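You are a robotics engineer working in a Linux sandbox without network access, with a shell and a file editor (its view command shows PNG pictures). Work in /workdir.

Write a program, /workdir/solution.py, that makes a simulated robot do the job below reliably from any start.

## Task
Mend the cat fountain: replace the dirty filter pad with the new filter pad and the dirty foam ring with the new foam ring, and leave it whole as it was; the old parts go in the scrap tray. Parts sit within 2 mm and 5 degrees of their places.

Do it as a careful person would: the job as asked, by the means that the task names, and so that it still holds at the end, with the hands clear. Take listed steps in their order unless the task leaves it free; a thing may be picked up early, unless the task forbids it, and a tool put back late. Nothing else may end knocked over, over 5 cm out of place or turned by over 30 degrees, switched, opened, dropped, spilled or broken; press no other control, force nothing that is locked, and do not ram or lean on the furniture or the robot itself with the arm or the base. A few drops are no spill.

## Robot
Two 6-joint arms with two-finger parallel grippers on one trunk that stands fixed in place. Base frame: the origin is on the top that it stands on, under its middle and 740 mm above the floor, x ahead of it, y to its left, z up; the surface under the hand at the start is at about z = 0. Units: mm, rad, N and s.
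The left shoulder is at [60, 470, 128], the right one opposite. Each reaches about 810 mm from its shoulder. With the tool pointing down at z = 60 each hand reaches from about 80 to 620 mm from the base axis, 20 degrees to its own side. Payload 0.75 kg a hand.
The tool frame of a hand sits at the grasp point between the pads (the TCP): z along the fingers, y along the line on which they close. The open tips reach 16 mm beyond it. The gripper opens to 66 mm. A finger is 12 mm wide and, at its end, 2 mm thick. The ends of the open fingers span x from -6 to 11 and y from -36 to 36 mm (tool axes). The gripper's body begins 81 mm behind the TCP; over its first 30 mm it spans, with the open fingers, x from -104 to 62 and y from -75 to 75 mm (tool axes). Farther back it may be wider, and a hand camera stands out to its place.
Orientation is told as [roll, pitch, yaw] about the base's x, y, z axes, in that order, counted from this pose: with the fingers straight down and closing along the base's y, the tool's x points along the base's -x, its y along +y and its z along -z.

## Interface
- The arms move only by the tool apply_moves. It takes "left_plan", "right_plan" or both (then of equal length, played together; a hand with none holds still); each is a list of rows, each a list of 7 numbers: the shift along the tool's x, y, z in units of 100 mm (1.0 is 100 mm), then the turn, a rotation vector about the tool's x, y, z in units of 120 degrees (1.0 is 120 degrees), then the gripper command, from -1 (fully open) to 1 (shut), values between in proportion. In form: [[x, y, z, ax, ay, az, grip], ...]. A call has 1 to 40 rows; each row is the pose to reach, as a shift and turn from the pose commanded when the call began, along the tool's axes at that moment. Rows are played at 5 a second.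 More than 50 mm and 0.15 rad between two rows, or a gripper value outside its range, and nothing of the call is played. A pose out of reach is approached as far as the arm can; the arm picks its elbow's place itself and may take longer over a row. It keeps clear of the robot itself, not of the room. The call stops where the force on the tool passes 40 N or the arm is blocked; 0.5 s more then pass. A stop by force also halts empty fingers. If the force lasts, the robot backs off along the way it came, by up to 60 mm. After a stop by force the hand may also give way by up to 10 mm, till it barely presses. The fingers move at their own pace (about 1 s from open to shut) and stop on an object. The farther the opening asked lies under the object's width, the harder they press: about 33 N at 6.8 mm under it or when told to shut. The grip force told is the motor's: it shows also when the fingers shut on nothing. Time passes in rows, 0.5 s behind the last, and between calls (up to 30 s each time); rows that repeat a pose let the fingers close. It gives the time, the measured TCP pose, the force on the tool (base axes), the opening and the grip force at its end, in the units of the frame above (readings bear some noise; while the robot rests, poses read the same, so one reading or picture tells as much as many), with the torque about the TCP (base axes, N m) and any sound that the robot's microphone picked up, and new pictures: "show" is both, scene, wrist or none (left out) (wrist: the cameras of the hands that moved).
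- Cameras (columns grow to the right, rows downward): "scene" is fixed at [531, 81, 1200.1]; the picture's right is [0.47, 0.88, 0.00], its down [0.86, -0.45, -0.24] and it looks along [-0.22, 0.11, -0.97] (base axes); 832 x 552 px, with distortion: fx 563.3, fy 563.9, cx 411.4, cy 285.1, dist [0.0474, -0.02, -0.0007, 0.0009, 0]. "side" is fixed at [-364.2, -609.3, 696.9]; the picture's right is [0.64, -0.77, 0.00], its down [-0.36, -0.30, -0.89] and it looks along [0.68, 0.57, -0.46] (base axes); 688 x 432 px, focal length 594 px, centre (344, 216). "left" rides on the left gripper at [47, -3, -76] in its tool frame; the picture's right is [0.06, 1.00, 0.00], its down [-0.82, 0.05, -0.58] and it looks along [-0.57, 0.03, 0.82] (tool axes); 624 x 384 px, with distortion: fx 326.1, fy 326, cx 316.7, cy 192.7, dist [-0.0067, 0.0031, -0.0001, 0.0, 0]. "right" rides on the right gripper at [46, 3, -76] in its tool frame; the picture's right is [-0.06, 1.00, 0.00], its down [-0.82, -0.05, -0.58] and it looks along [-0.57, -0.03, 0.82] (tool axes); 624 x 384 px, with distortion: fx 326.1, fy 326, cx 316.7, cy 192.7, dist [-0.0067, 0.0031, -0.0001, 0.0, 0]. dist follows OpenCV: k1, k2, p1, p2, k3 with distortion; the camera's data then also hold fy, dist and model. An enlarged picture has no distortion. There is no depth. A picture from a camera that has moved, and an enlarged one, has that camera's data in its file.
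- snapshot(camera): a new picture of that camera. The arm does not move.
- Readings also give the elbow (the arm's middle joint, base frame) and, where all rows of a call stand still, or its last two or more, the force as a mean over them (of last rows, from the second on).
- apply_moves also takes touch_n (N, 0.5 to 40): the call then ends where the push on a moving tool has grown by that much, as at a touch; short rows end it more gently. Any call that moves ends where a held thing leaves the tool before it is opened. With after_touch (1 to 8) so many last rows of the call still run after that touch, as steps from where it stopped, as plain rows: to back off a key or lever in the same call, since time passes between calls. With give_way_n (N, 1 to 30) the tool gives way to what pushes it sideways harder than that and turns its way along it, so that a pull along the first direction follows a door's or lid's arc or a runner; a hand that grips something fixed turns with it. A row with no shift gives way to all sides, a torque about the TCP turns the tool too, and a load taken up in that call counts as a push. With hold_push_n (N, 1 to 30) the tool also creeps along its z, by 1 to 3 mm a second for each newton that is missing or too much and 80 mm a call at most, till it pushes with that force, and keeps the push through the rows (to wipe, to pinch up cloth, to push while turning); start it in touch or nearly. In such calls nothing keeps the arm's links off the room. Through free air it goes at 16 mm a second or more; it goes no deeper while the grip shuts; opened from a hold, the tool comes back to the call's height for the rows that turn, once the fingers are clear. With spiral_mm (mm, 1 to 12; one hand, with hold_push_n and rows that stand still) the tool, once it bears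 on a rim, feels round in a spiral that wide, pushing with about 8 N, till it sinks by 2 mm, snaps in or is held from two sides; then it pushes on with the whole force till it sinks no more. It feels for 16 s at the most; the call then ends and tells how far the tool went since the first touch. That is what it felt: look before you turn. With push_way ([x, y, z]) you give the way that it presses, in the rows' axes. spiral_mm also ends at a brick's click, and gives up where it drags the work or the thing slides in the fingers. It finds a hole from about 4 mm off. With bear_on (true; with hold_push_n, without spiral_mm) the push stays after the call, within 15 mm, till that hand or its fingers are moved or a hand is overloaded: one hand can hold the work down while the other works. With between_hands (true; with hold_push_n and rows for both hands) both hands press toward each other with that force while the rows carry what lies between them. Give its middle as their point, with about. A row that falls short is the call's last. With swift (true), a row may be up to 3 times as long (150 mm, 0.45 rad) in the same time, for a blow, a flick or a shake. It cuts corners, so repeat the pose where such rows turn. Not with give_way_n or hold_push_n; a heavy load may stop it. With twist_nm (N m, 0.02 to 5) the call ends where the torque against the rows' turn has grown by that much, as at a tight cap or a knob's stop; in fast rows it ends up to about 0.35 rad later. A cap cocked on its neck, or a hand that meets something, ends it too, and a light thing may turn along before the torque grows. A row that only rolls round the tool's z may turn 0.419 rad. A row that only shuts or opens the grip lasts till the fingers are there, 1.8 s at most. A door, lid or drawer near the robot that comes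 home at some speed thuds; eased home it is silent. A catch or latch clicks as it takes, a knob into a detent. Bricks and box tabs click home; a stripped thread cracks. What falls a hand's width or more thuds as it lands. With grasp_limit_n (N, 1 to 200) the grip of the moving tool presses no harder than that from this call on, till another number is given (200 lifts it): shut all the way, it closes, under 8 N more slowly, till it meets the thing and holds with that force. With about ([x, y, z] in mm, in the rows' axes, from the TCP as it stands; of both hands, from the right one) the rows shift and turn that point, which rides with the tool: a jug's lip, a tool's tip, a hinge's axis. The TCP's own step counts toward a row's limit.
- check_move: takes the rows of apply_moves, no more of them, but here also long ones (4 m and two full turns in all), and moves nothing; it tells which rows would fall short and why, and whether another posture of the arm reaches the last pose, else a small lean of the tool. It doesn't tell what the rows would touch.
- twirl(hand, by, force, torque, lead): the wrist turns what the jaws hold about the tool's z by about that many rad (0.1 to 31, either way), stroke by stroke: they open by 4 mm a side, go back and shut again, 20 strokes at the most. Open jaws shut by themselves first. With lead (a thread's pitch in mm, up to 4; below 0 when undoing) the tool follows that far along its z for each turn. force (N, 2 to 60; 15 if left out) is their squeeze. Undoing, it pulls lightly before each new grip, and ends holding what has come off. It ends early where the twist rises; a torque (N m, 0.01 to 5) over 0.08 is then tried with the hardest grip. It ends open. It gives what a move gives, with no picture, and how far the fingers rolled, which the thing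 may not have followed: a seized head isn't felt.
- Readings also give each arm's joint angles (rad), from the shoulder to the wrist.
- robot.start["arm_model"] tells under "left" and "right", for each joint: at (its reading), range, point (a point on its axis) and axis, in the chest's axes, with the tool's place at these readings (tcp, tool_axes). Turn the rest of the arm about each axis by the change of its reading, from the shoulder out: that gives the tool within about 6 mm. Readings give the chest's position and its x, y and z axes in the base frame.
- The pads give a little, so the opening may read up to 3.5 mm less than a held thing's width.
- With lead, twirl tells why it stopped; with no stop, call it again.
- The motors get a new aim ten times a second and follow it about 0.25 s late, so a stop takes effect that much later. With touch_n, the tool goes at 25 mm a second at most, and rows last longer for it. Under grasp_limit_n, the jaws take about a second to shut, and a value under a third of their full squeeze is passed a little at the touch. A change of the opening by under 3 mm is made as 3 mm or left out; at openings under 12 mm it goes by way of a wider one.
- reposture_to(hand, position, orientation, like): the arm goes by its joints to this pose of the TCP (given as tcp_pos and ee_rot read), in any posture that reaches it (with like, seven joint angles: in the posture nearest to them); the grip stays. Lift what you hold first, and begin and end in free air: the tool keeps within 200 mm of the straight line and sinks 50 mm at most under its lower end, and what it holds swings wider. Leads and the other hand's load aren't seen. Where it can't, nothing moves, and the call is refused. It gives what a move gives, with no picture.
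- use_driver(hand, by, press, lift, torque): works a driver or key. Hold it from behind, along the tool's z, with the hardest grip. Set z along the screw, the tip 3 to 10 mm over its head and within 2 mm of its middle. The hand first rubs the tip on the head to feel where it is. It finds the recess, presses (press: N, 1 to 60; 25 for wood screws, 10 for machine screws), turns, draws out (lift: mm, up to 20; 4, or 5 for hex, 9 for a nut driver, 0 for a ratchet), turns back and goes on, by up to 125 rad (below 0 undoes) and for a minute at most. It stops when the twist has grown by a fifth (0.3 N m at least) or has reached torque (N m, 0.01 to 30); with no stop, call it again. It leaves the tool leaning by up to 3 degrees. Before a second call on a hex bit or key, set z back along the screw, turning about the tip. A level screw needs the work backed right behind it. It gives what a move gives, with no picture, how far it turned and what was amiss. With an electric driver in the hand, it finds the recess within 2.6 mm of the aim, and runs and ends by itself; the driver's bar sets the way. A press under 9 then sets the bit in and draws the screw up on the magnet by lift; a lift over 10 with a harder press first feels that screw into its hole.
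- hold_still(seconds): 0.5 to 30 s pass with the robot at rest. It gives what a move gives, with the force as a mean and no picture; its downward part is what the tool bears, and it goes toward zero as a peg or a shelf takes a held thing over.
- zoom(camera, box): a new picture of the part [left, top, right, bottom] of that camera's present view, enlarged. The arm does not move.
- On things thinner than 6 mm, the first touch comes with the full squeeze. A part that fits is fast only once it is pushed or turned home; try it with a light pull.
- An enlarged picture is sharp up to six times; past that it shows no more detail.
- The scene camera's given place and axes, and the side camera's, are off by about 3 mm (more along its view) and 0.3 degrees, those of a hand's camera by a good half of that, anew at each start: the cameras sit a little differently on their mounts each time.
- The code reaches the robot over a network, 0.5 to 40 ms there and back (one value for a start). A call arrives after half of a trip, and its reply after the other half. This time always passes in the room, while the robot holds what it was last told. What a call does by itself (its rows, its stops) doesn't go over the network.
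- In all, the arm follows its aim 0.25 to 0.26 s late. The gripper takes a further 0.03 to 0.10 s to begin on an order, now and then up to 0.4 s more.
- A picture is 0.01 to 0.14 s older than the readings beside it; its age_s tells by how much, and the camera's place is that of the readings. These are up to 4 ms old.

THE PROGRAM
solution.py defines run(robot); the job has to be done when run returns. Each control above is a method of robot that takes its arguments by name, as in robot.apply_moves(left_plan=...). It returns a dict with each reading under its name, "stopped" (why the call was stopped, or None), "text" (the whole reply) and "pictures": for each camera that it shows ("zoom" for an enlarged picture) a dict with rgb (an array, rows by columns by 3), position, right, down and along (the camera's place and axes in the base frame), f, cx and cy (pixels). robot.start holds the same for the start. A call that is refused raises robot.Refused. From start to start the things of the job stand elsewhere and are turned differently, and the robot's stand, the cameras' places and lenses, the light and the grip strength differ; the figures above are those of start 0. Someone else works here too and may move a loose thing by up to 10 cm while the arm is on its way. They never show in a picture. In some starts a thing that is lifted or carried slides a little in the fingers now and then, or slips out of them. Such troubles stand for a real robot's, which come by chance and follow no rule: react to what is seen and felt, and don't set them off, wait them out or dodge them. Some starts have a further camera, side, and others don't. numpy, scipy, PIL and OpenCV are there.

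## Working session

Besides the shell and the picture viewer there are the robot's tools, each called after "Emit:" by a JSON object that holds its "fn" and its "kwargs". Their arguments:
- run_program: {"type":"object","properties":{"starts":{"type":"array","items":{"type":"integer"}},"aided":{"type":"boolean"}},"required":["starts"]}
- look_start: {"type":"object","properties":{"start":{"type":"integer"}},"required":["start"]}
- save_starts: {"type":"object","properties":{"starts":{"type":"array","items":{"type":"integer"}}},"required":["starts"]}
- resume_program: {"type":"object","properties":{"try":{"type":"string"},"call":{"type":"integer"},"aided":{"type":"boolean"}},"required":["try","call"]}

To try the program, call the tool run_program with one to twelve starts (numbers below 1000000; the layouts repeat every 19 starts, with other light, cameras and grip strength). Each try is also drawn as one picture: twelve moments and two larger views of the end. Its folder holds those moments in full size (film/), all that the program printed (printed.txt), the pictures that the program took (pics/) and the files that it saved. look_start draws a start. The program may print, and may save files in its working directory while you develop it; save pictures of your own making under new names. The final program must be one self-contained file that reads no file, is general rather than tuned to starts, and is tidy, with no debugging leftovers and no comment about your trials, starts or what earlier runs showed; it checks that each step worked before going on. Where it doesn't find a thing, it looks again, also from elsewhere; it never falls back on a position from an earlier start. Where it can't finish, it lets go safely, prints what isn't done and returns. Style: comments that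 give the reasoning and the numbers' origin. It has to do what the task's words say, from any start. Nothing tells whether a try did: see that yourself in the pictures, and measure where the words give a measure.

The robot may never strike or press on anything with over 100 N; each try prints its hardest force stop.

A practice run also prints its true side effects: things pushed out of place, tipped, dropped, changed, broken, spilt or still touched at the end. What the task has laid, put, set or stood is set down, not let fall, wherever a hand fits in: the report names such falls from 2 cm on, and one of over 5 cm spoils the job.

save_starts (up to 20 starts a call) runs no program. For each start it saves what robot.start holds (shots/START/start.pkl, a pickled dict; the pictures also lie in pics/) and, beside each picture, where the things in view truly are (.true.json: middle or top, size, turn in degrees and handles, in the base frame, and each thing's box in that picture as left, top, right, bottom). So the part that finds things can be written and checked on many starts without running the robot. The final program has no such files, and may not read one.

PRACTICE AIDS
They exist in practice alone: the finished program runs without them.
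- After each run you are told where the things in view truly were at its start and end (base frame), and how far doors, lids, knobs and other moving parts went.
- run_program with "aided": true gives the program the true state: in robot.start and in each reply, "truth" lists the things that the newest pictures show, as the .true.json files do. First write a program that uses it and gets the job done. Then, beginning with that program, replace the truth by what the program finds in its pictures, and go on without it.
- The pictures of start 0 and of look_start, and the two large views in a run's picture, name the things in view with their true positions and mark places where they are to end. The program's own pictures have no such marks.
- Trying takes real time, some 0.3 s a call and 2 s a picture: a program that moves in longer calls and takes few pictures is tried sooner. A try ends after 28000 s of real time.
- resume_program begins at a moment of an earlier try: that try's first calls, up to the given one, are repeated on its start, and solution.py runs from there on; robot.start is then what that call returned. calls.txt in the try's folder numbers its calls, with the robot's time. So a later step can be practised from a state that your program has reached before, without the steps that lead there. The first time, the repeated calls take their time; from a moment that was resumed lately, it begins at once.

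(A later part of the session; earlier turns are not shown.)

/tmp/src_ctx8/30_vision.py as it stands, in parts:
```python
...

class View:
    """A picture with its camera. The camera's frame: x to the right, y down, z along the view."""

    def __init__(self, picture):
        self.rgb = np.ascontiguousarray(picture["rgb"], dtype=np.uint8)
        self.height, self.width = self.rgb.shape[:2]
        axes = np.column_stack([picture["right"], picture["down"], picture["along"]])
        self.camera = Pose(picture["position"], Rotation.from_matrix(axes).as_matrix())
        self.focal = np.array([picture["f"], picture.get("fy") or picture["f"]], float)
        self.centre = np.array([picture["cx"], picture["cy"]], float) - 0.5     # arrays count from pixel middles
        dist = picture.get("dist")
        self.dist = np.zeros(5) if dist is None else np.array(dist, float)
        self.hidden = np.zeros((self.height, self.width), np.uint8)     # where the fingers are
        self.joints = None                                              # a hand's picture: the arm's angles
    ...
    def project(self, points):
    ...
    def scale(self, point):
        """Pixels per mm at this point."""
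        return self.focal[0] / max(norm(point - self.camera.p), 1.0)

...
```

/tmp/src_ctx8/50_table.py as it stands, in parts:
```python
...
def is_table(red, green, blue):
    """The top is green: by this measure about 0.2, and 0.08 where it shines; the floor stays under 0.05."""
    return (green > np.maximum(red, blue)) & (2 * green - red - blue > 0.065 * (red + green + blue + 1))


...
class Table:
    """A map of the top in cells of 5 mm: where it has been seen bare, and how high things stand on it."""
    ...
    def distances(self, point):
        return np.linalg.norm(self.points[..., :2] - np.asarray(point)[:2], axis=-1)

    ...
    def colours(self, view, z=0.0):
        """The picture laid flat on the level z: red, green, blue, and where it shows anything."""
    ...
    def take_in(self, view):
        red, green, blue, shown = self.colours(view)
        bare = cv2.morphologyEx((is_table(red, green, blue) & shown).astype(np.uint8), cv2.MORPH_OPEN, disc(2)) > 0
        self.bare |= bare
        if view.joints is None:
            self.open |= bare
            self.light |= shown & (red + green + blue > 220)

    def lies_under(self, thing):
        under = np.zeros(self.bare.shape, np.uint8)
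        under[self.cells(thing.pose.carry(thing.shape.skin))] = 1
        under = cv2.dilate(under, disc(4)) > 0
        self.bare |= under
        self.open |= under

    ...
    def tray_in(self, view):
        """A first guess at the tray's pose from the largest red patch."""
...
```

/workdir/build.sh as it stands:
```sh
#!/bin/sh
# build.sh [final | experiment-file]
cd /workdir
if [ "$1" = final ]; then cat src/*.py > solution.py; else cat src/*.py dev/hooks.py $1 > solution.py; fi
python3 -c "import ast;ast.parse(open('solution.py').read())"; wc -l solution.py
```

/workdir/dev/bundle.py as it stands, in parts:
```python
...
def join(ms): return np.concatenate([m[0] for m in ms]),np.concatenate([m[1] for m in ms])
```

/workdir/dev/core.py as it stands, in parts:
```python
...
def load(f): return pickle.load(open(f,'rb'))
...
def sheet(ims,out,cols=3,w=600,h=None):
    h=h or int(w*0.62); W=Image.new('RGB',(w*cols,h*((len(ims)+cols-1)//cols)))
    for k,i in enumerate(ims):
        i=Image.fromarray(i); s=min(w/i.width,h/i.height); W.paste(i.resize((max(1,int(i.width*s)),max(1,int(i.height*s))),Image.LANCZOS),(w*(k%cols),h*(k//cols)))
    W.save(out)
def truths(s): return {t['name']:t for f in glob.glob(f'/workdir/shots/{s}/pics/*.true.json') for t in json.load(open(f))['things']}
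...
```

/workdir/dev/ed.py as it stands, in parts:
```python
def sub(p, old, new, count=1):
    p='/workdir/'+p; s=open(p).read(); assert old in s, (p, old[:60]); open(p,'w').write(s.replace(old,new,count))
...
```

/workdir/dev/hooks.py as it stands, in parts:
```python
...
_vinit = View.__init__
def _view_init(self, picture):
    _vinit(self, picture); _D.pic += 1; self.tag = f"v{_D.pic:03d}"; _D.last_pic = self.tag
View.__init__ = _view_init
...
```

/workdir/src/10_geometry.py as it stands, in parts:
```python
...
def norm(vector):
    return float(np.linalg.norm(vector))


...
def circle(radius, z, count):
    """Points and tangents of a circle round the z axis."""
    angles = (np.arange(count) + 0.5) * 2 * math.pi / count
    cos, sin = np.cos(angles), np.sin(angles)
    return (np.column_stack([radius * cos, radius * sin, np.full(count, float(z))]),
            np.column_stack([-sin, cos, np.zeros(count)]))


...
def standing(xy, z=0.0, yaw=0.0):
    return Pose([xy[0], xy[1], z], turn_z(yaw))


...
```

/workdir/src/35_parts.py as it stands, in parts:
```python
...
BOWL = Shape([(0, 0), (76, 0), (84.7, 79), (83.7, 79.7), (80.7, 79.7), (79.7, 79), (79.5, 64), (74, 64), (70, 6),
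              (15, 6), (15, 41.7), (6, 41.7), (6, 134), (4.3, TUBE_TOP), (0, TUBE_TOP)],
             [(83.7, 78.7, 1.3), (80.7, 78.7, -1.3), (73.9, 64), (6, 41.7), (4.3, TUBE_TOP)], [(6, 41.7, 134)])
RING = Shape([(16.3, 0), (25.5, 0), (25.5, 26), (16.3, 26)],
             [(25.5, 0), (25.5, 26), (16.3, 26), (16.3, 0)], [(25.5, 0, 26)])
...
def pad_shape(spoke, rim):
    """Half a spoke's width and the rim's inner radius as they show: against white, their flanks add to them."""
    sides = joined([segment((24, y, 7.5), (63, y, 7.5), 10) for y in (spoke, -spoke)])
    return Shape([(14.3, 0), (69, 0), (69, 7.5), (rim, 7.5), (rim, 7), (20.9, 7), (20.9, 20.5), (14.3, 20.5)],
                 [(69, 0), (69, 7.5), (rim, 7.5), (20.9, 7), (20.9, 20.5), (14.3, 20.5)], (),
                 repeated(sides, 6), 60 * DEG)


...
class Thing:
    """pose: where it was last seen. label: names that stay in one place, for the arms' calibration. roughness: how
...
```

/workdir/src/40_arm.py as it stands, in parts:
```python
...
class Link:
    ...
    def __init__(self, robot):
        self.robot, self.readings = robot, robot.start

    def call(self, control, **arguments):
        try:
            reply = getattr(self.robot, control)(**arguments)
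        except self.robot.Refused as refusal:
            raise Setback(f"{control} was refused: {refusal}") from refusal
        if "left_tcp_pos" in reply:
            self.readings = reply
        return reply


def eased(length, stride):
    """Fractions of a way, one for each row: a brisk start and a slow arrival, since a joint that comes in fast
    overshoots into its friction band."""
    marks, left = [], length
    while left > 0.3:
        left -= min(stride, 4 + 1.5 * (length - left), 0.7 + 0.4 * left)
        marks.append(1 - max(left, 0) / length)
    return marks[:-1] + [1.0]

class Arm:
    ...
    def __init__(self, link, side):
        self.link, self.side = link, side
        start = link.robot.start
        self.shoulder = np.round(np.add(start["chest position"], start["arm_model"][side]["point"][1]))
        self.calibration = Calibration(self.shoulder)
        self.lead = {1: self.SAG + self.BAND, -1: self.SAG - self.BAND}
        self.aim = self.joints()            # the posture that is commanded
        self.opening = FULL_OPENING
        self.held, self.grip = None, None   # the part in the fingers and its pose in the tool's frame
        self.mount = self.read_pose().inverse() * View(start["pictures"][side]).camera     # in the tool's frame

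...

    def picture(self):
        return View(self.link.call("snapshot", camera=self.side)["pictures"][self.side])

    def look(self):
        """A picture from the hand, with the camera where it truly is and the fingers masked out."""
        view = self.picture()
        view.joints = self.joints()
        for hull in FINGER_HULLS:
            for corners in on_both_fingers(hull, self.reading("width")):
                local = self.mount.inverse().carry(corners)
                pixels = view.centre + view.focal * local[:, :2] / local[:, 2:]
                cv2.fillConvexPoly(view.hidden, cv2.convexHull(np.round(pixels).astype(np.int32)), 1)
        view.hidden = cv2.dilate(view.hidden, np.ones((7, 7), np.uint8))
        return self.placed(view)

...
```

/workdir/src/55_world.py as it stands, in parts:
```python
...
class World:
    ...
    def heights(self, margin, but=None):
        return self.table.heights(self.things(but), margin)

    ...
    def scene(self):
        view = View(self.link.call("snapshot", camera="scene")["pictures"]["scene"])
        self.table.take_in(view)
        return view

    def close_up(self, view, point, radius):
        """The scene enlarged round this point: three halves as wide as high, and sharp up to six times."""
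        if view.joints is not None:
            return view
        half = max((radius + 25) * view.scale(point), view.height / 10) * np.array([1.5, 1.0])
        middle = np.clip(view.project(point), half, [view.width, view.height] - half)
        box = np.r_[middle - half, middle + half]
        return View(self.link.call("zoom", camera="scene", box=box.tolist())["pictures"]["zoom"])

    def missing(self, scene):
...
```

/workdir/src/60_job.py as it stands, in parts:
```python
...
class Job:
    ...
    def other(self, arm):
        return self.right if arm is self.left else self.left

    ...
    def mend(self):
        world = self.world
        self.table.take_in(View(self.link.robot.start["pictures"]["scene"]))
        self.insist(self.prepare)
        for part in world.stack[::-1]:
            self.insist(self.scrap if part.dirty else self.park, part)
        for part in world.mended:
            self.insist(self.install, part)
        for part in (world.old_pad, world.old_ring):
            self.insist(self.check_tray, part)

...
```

```bash
cd /workdir && cat > dev/cast.py <<'E'
exec(open('/workdir/dev/core.py').read())
import os
def true_table(s,view,T):
    """cells surely bare table in this view"""
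    P=T.points; ok=(P[...,0]>130)&(P[...,0]<450)&(P[...,1]>-380)&(P[...,1]<640)
    for sh in ((60,470),(60,-470)): ok&=T.distances(sh)>130
    px=view.project(P)
    cam='scene' if view.width>800 else None
    for t in truths(s).values():
        c=np.array(t.get('centre',t.get('top'))); sz=t.get('size') or [250,170,30]
        if 'leaflet' in t['name']: continue
        r=max(sz[:2])/2+(35 if 'tray' in t['name'] else 15)
        for z in np.linspace(0,c[2]*2,4):
            e=view.camera.p; q=e+(np.r_[c[:2],z]-e)*e[2]/(e[2]-z); ok&=T.distances(q)>r*e[2]/(e[2]-z)
    return ok
if __name__=='__main__':
  rows=[]
  for s in sorted(os.listdir('/workdir/shots'),key=int):
    st=load(f'/workdir/shots/{s}/start.pkl'); T=Table([(60,470),(60,-470)]); row=[int(s)]
    for cam in ('scene','left','right'):
        v=View(st['pictures'][cam]); r,g,b,shown=T.colours(v); ok=true_table(s,v,T)&shown&(r+g+b>150)&(g>0.8*np.maximum(r,b))
        if ok.sum()<50: row+=[np.nan]*6; continue
        r,g,b=r[ok]+1,g[ok]+1,b[ok]+1; m=(2*g-r-b)/(r+g+b); keep=m>0.03
        w=np.log(r/b)[keep]
        row+=[np.median(w),np.percentile(w,95)-np.percentile(w,5),np.median(m[keep]),np.percentile(m[keep],5),np.median((r+g+b)[keep]),is_table(r,g,b)[keep].mean()]
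    rows.append(row)
  R=np.array(rows); np.save('/tmp/cast.npy',R)
  for k,cam in enumerate(('scene','left','right')):
    print(cam,len(R))
    for j,n in enumerate(('warm','warmspread','green','green5','bright','pass')): print('  ',n,np.nanpercentile(R[:,1+6*k+j],[0,2,10,50,90,98,100]))
    o=np.argsort(np.nan_to_num(R[:,6+6*k],nan=1))[:6]; print('   worst',[(int(R[i,0]),*R[i,[1+6*k,3+6*k,6+6*k]].round(2).tolist()) for i in o])
E
python3 dev/cast.py
```

```text
scene 119
   warm [-0.21 -0.14 -0.08  0.01  0.09  0.15  0.32]
   warmspread [0.02 0.03 0.04 0.09 0.14 0.16 0.19]
   green [0.1  0.11 0.12 0.13 0.14 0.15 0.15]
   green5 [0.08 0.09 0.1  0.11 0.13 0.14 0.14]
   bright [238.   244.72 261.8  303.   337.2  354.92 362.  ]
   pass [0.83 0.98 0.99 1.   1.   1.   1.  ]
   worst [(325670, 0.32, 0.11, 0.83), (5054, 0.01, 0.15, 0.97), (5040, 0.0, 0.13, 0.98), (5022, 0.05, 0.1, 0.98), (5066, 0.03, 0.13, 0.98), (5085, -0.04, 0.14, 0.98)]
left 119
   warm [-0.16 -0.12 -0.06  0.02  0.1   0.15  0.22]
   warmspread [0.03 0.03 0.04 0.05 0.1  0.16 0.18]
   green [0.11 0.12 0.12 0.13 0.15 0.15 0.16]
   green5 [0.06 0.09 0.11 0.12 0.13 0.14 0.15]
   bright [189.   208.84 245.8  286.5  321.1  338.84 364.  ]
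   pass [0.95 0.96 0.98 1.   1.   1.   1.  ]
   worst [(5028, 0.1, 0.15, 0.95), (5047, -0.01, 0.15, 0.95), (5009, 0.04, 0.13, 0.95), (5085, 0.02, 0.13, 0.96), (5066, 0.13, 0.12, 0.96), (5024, 0.0, 0.13, 0.97)]
right 119
   warm [-0.17 -0.15 -0.1  -0.03  0.05  0.1   0.18]
   warmspread [0.02 0.03 0.03 0.04 0.06 0.07 0.13]
   green [0.1  0.1  0.12 0.13 0.14 0.14 0.15]
   green5 [0.09 0.09 0.11 0.12 0.13 0.13 0.13]
   bright [260.   268.44 290.8  332.5  386.6  440.68 475.  ]
   pass [0.97 0.98 0.99 1.   1.   1.   1.  ]
   worst [(5094, -0.04, 0.13, 0.97), (5080, -0.1, 0.13, 0.98), (5025, -0.02, 0.13, 0.98), (5022, -0.13, 0.13, 0.98), (10, -0.1, 0.13, 0.98), (5055, 0.01, 0.12, 0.98)]
```

```bash
cd /workdir && python3 - <<'E'
exec(open('dev/ed.py').read())
sub('src/30_vision.py','''class View:
    """A picture with its camera. The camera's frame: x to the right, y down, z along the view."""

    def __init__(self, picture):
        self.rgb = np.ascontiguousarray(picture["rgb"], dtype=np.uint8)
''','''def is_green(red, green, blue):
    """By this measure the table has about 0.13, and 0.08 where it shines; the floor stays under 0.05."""
    return 2 * green - red - blue > 0.065 * (red + green + blue + 1)


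def white_balance(picture):
    """Gains that undo a camera's cast toward red or blue: the table, which fills much of the picture, has as much of
    the one as of the other."""
    red, green, blue = np.reshape(picture["rgb"], (-1, 3)).T + 1.0
    cast = np.median(np.append((red / blue)[is_green(red, green, blue)], 1))
    return cast ** np.array([-0.5, 0, 0.5])


class View:
    """A picture with its camera. The camera's frame: x to the right, y down, z along the view."""

    def __init__(self, picture, gains=1.0):
        self.rgb = np.clip(np.round(np.multiply(picture["rgb"], gains)), 0, 255).astype(np.uint8, order="C")
''')
sub('src/50_table.py','''    """The top is green: by this measure about 0.2, and 0.08 where it shines; the floor stays under 0.05."""
    return (green > np.maximum(red, blue)) & (2 * green - red - blue > 0.065 * (red + green + blue + 1))
''','''    """Neither the bowl's turquoise nor the dirty parts' brown."""
    return is_green(red, green, blue) & (green > np.maximum(red, blue))
''')
sub('src/40_arm.py','''        self.robot, self.readings = robot, robot.start

''','''        self.robot, self.readings = robot, robot.start
        self.gains = {camera: white_balance(picture) for camera, picture in robot.start["pictures"].items()}

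''')
sub('src/40_arm.py','''            self.readings = reply
        return reply
''','''            self.readings = reply
        return reply

    def first_picture(self, camera):
        return View(self.robot.start["pictures"][camera], self.gains[camera])

    def picture(self, camera):
        return View(self.call("snapshot", camera=camera)["pictures"][camera], self.gains[camera])

    def enlarged(self, camera, box):
        return View(self.call("zoom", camera=camera, box=box)["pictures"]["zoom"], self.gains[camera])
''')
sub('src/40_arm.py','''View(start["pictures"][side]).camera     # in''','''link.first_picture(side).camera      # in''')
sub('src/40_arm.py','''    def picture(self):
        return View(self.link.call("snapshot", camera=self.side)["pictures"][self.side])

''','')
sub('src/40_arm.py','view = self.picture()','view = self.link.picture(self.side)',2)
sub('src/55_world.py','''View(self.link.call("snapshot", camera="scene")["pictures"]["scene"])''','''self.link.picture("scene")''')
sub('src/55_world.py','''        box = np.r_[middle - half, middle + half]
        return View(self.link.call("zoom", camera="scene", box=box.tolist())["pictures"]["zoom"])
''','''        return self.link.enlarged("scene", np.r_[middle - half, middle + half].tolist())
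''')
sub('src/60_job.py','''View(self.link.robot.start["pictures"]["scene"])''','''self.link.first_picture("scene")''')
sub('dev/hooks.py','''def _view_init(self, picture):
    _vinit(self, picture);''','''def _view_init(self, *a):
    _vinit(self, *a);''')
E
grep -n "View(\|\.picture()" src/*.py | cut -c1-140
cat > dev/cast2.py <<'E'
exec(open('/workdir/dev/core.py').read())
import os
out=[]
for s in sorted(os.listdir('/workdir/shots'),key=int):
    st=load(f'/workdir/shots/{s}/start.pkl'); p=st['pictures']['scene']; row=[int(s)]
    L=truths(s).get('leaflet'); lx=L['centre'][0] if L else 600
    for gains in (1.0,white_balance(p)):
        T=Table([(60,470),(60,-470)]); v=View(p,gains); T.take_in(v)
        w=World.__new__(World)
        for t in truths(s).values():
            if t['name'] in('cat fountain bowl','filter pad','foam ring'):
                th=Thing('x',{'cat fountain bowl':BOWL,'foam ring':RING}.get(t['name']) or pad_shape(1,66)); th.pose=standing(t['centre']); T.lies_under(th)
        h=T.heights([],0)-T.fixed; P=T.points
        zone=(P[...,0]<lx-110)&(P[...,1]>-380)&(P[...,1]<640)
        lz=(P[...,0]>lx-20)&(P[...,0]<lx+60)&(abs(P[...,1]-(L['centre'][1] if L else 230))<150)
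        floor=(P[...,1]<-560)|(P[...,0]<-170)
        row+=[int((h[zone]>0).sum()),round(float((h[lz]>40).mean()),2),int(T.bare[floor].sum()),int(T.tray_in(v) is not None)]
    row+=[round(2*math.log(white_balance(st['pictures'][c])[2]),2) for c in('scene','left','right')]
    out.append(row)
R=np.array(out)
for j,n in enumerate(['phantom','leaflet','floor','tray']*2+['ws','wl','wr']): print(n,np.percentile(R[:,1+j],[0,2,50,90,98,100]))
print(R[np.argsort(-R[:,1])[:3]]); print(R[np.argsort(-R[:,5])[:4]])
C=np.load('/tmp/cast.npy'); print([np.nanmax(abs(C[:,1+6*k]-R[:,9+k])).round(3) for k in range(3)])
E
python3 dev/cast2.py
```

```text
src/40_arm.py:157:        return View(self.robot.start["pictures"][camera], self.gains[camera])
src/40_arm.py:160:        return View(self.call("snapshot", camera=camera)["pictures"][camera], self.gains[camera])
src/40_arm.py:163:        return View(self.call("zoom", camera=camera, box=box)["pictures"]["zoom"], self.gains[camera])
phantom [   0.      0.    723.   1389.8  1533.68 4442.  ]
leaflet [0.36 0.74 1.   1.   1.   1.  ]
floor [   0.      0.      0.    153.    710.48 1314.  ]
tray [1. 1. 1. 1. 1. 1.]
phantom [   0.     0.   732.  1346.2 1496.8 1599. ]
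leaflet [0.34 0.74 1.   1.   1.   1.  ]
floor [   0.      0.      0.    141.8   709.84 1322.  ]
tray [1. 1. 1. 1. 1. 1.]
ws [-0.21 -0.15  0.    0.08  0.15  0.31]
wl [-0.16 -0.12  0.03  0.1   0.16  0.22]
wr [-0.19 -0.17 -0.04  0.03  0.1   0.17]
[[325670.     4442.        1.        0.        1.      561.        1.        0.        1.        0.31      0.07      0.01]
 [  5073.     1617.        1.       76.        1.     1599.        1.       83.        1.        0.14      0.19     -0.03]
 [    13.     1538.        1.        0.        1.     1474.        1.        0.        1.        0.1       0.1      -0.04]]
[[5073.   1617.      1.     76.      1.   1599.      1.     83.      1.      0.14    0.19   -0.03]
 [   0.   1506.      0.92    0.      1.   1542.      0.96    0.      1.     -0.09   -0.13   -0.08]
 [5076.   1494.      1.      0.      1.   1504.      1.      0.      1.     -0.1    -0.16    0.  ]
 [5056.   1507.      1.      0.      1.   1484.      1.      0.      1.      0.08    0.11    0.01]]
[np.float64(0.021), np.float64(0.023), np.float64(0.036)]
```

```bash
cd /workdir && cat > /tmp/f.py <<'E'
exec(open('/workdir/dev/core.py').read())
import os
res=[]
for s in sorted(os.listdir('/workdir/shots'),key=int):
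    st=load(f'/workdir/shots/{s}/start.pkl'); p=st['pictures']['scene']
    T=Table([(60,470),(60,-470)]); v=View(p,white_balance(p)); T.take_in(v); P=T.points
    floor=(P[...,1]<-560)|(P[...,0]<-170)
    im=v.rgb.copy()
    for q in v.project(P[T.bare][::3]): cv2.circle(im,tuple(int(x) for x in q),0,(255,0,255),-1)
    res.append((int(T.bare[floor].sum()),s,im))
res.sort(key=lambda r:-r[0]); print([r[:2] for r in res[:16]])
sheet([r[2] for r in res[:4]]+[res[7][2],res[11][2]],'/tmp/f.png',3,560,372)
E
python3 /tmp/f.py
```

```text
[(1322, '5085'), (914, '12'), (712, '5028'), (706, '5047'), (652, '5009'), (630, '5066'), (436, '5053'), (327, '5003'), (290, '5074'), (272, '5014'), (224, '5043'), (205, '8'), (126, '5068'), (96, '5083'), (89, '5075'), (86, '5026')]
```

View /tmp/f.png

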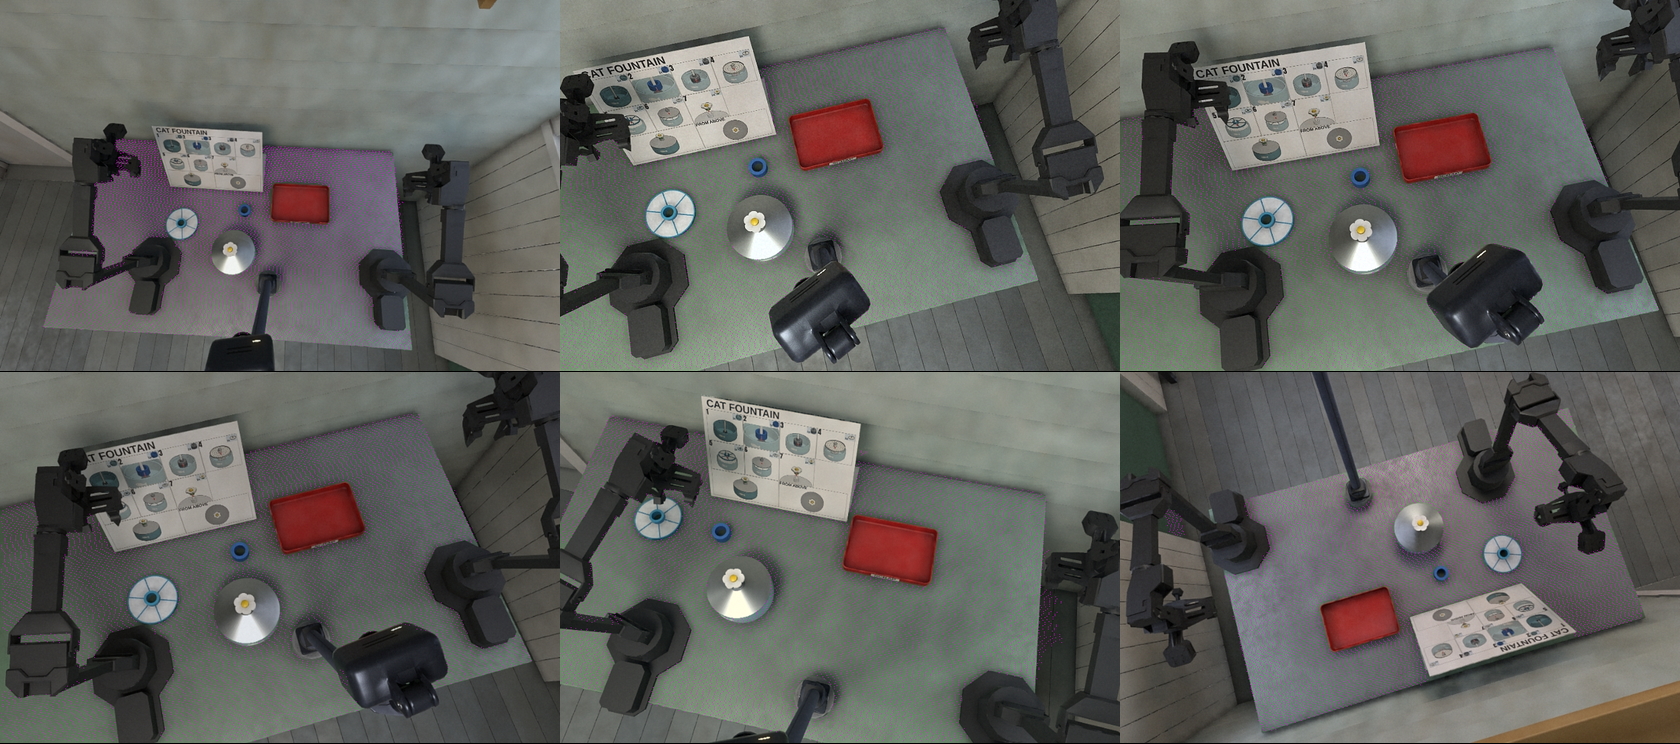

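```bash
cd /workdir && cat > dev/extremes.py <<'E'
exec(open('/workdir/dev/core.py').read())
import os
rows=[];names=None
for s in sorted(os.listdir('/workdir/shots'),key=int):
    if int(s)<100: continue
    st=load(f'/workdir/shots/{s}/start.pkl'); d={}
    b=np.array(truths(s)['cat fountain bowl']['centre'],float)
    v=View(st['pictures']['scene']); d['scale']=v.scale(b); r=b-v.camera.p; d['slant']=math.degrees(math.acos(-r[2]/norm(r)))
    for c in('scene','left','right'):
        p=st['pictures'][c]; g=cv2.cvtColor(np.ascontiguousarray(p['rgb']),cv2.COLOR_RGB2GRAY).astype(np.float32)
        d[c+'_bright']=float(np.median(g)); d[c+'_grain']=float(np.mean(np.sort(abs(g-cv2.blur(g,(3,3))).ravel())[:g.size*8//10]))/np.median(g)*100
        a=np.hypot(*np.gradient(cv2.GaussianBlur(g,(0,0),0.5))); bb=np.hypot(*np.gradient(cv2.GaussianBlur(g,(0,0),2)))
        d[c+'_sharp']=float(np.percentile(a,99.7)/np.percentile(bb,99.7)); d[c+'_cast']=2*math.log(white_balance(p)[2])
    rows.append([int(s)]+list(d.values())); names=list(d)
R=np.array(rows)
for j,n in enumerate(names):
    o=np.argsort(R[:,1+j]); f=lambda ii:' '.join(f'{int(R[i,0])}:{R[i,1+j]:.2f}' for i in ii)
    print(n,'| low',f(o[:3]),'| med',round(np.median(R[:,1+j]),2),'| high',f(o[-3:]))
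E
python3 dev/extremes.py; ./build.sh
```

```text
scale | low 5085:0.36 5043:0.41 5084:0.42 | med 0.57 | high 5007:0.68 5081:0.68 5063:0.70
slant | low 5019:4.06 5057:4.11 5021:6.95 | med 15.14 | high 5062:26.63 5060:27.09 5010:41.57
scene_bright | low 5055:78.00 5064:79.00 5066:84.00 | med 101.5 | high 5049:121.00 5025:124.00 5076:129.00
scene_grain | low 5036:0.37 5054:0.37 5097:0.37 | med 0.64 | high 5011:1.31 5046:1.33 5055:1.43
scene_sharp | low 5048:1.98 5005:2.11 5098:2.13 | med 2.57 | high 5076:3.06 5024:3.12 5007:3.17
scene_cast | low 5003:-0.21 5075:-0.19 5055:-0.15 | med 0.0 | high 5073:0.14 5093:0.15 325670:0.31
left_bright | low 5070:58.00 5082:69.00 5015:73.00 | med 94.0 | high 5096:111.00 5085:112.00 5045:113.00
left_grain | low 5050:0.32 5097:0.34 5017:0.35 | med 0.7 | high 5060:1.29 5098:1.30 5021:1.35
left_sharp | low 5034:1.62 5091:1.62 5029:1.66 | med 2.01 | high 5080:2.62 5018:2.63 5044:2.81
left_cast | low 5076:-0.16 5068:-0.13 5039:-0.11 | med 0.03 | high 5005:0.15 5073:0.19 5023:0.22
right_bright | low 5091:72.00 5032:73.00 5089:73.00 | med 89.0 | high 5072:121.00 5025:122.00 5094:130.00
right_grain | low 5086:0.32 5001:0.34 5011:0.36 | med 0.65 | high 5070:1.35 5032:1.42 5089:1.44
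right_sharp | low 5010:1.71 5086:1.71 5027:1.72 | med 2.06 | high 5035:2.53 5018:2.54 5023:2.59
right_cast | low 5058:-0.18 5077:-0.17 5026:-0.17 | med -0.04 | high 5083:0.10 5015:0.12 5061:0.17
2126 solution.py
```

```bash
cd /workdir && ls && ls runs | tail -5 && wc -l src/*.py solution.py && cat build.sh && awk 'length>120' src/*.py | head
```

```text
build.sh
dev
pics
runs
shots
solution.py
src
start0
043_start69944
043_start70555
043_start81206
043_start92777
044_start325670
   171 src/10_geometry.py
   322 src/30_vision.py
   143 src/35_parts.py
   361 src/40_arm.py
   124 src/50_table.py
   305 src/55_world.py
   549 src/60_job.py
  2126 solution.py
  4101 total
#!/bin/sh
# build.sh [final | experiment-file]
cd /workdir
if [ "$1" = final ]; then cat src/*.py > solution.py; else cat src/*.py dev/hooks.py $1 > solution.py; fi
python3 -c "import ast;ast.parse(open('solution.py').read())"; wc -l solution.py
```

```bash
cd /workdir && ls runs/044_start325670 && head -c 3000 runs/044_start325670/printed.txt; cat dev/ev; ./build.sh
```

```text
calls.txt
ck
film
film.png
joints.pkl
log.txt
pics
printed.txt
rec1_left.png
rec1_scene.png
rec2_left.png
rec2_scene.png
rec3_left.png
rec3_scene.png
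searches.pkl
solution.py
v
sits True 634
calls 634 time 870 cpu 8
#!/bin/sh
# ev run : the events of each start
for d in /workdir/runs/$1*; do echo "== $(basename $d) $(tail -1 $d/printed.txt)"; awk '/!!/{ if (last==$1) next; last=$1 } /TRUTH|STOPPED|SOUND|!!|add False/' $d/log.txt | sed -E 's/^ *([0-9]+) +[0-9.]+ +[0-9]+s/\1/; s/  */ /g; s/\[ /[/g; s/ \]/]/g; s/; the commanded pose.*//' | cut -c1-${3:-140} | head -${2:-12}; done
2126 solution.py
```

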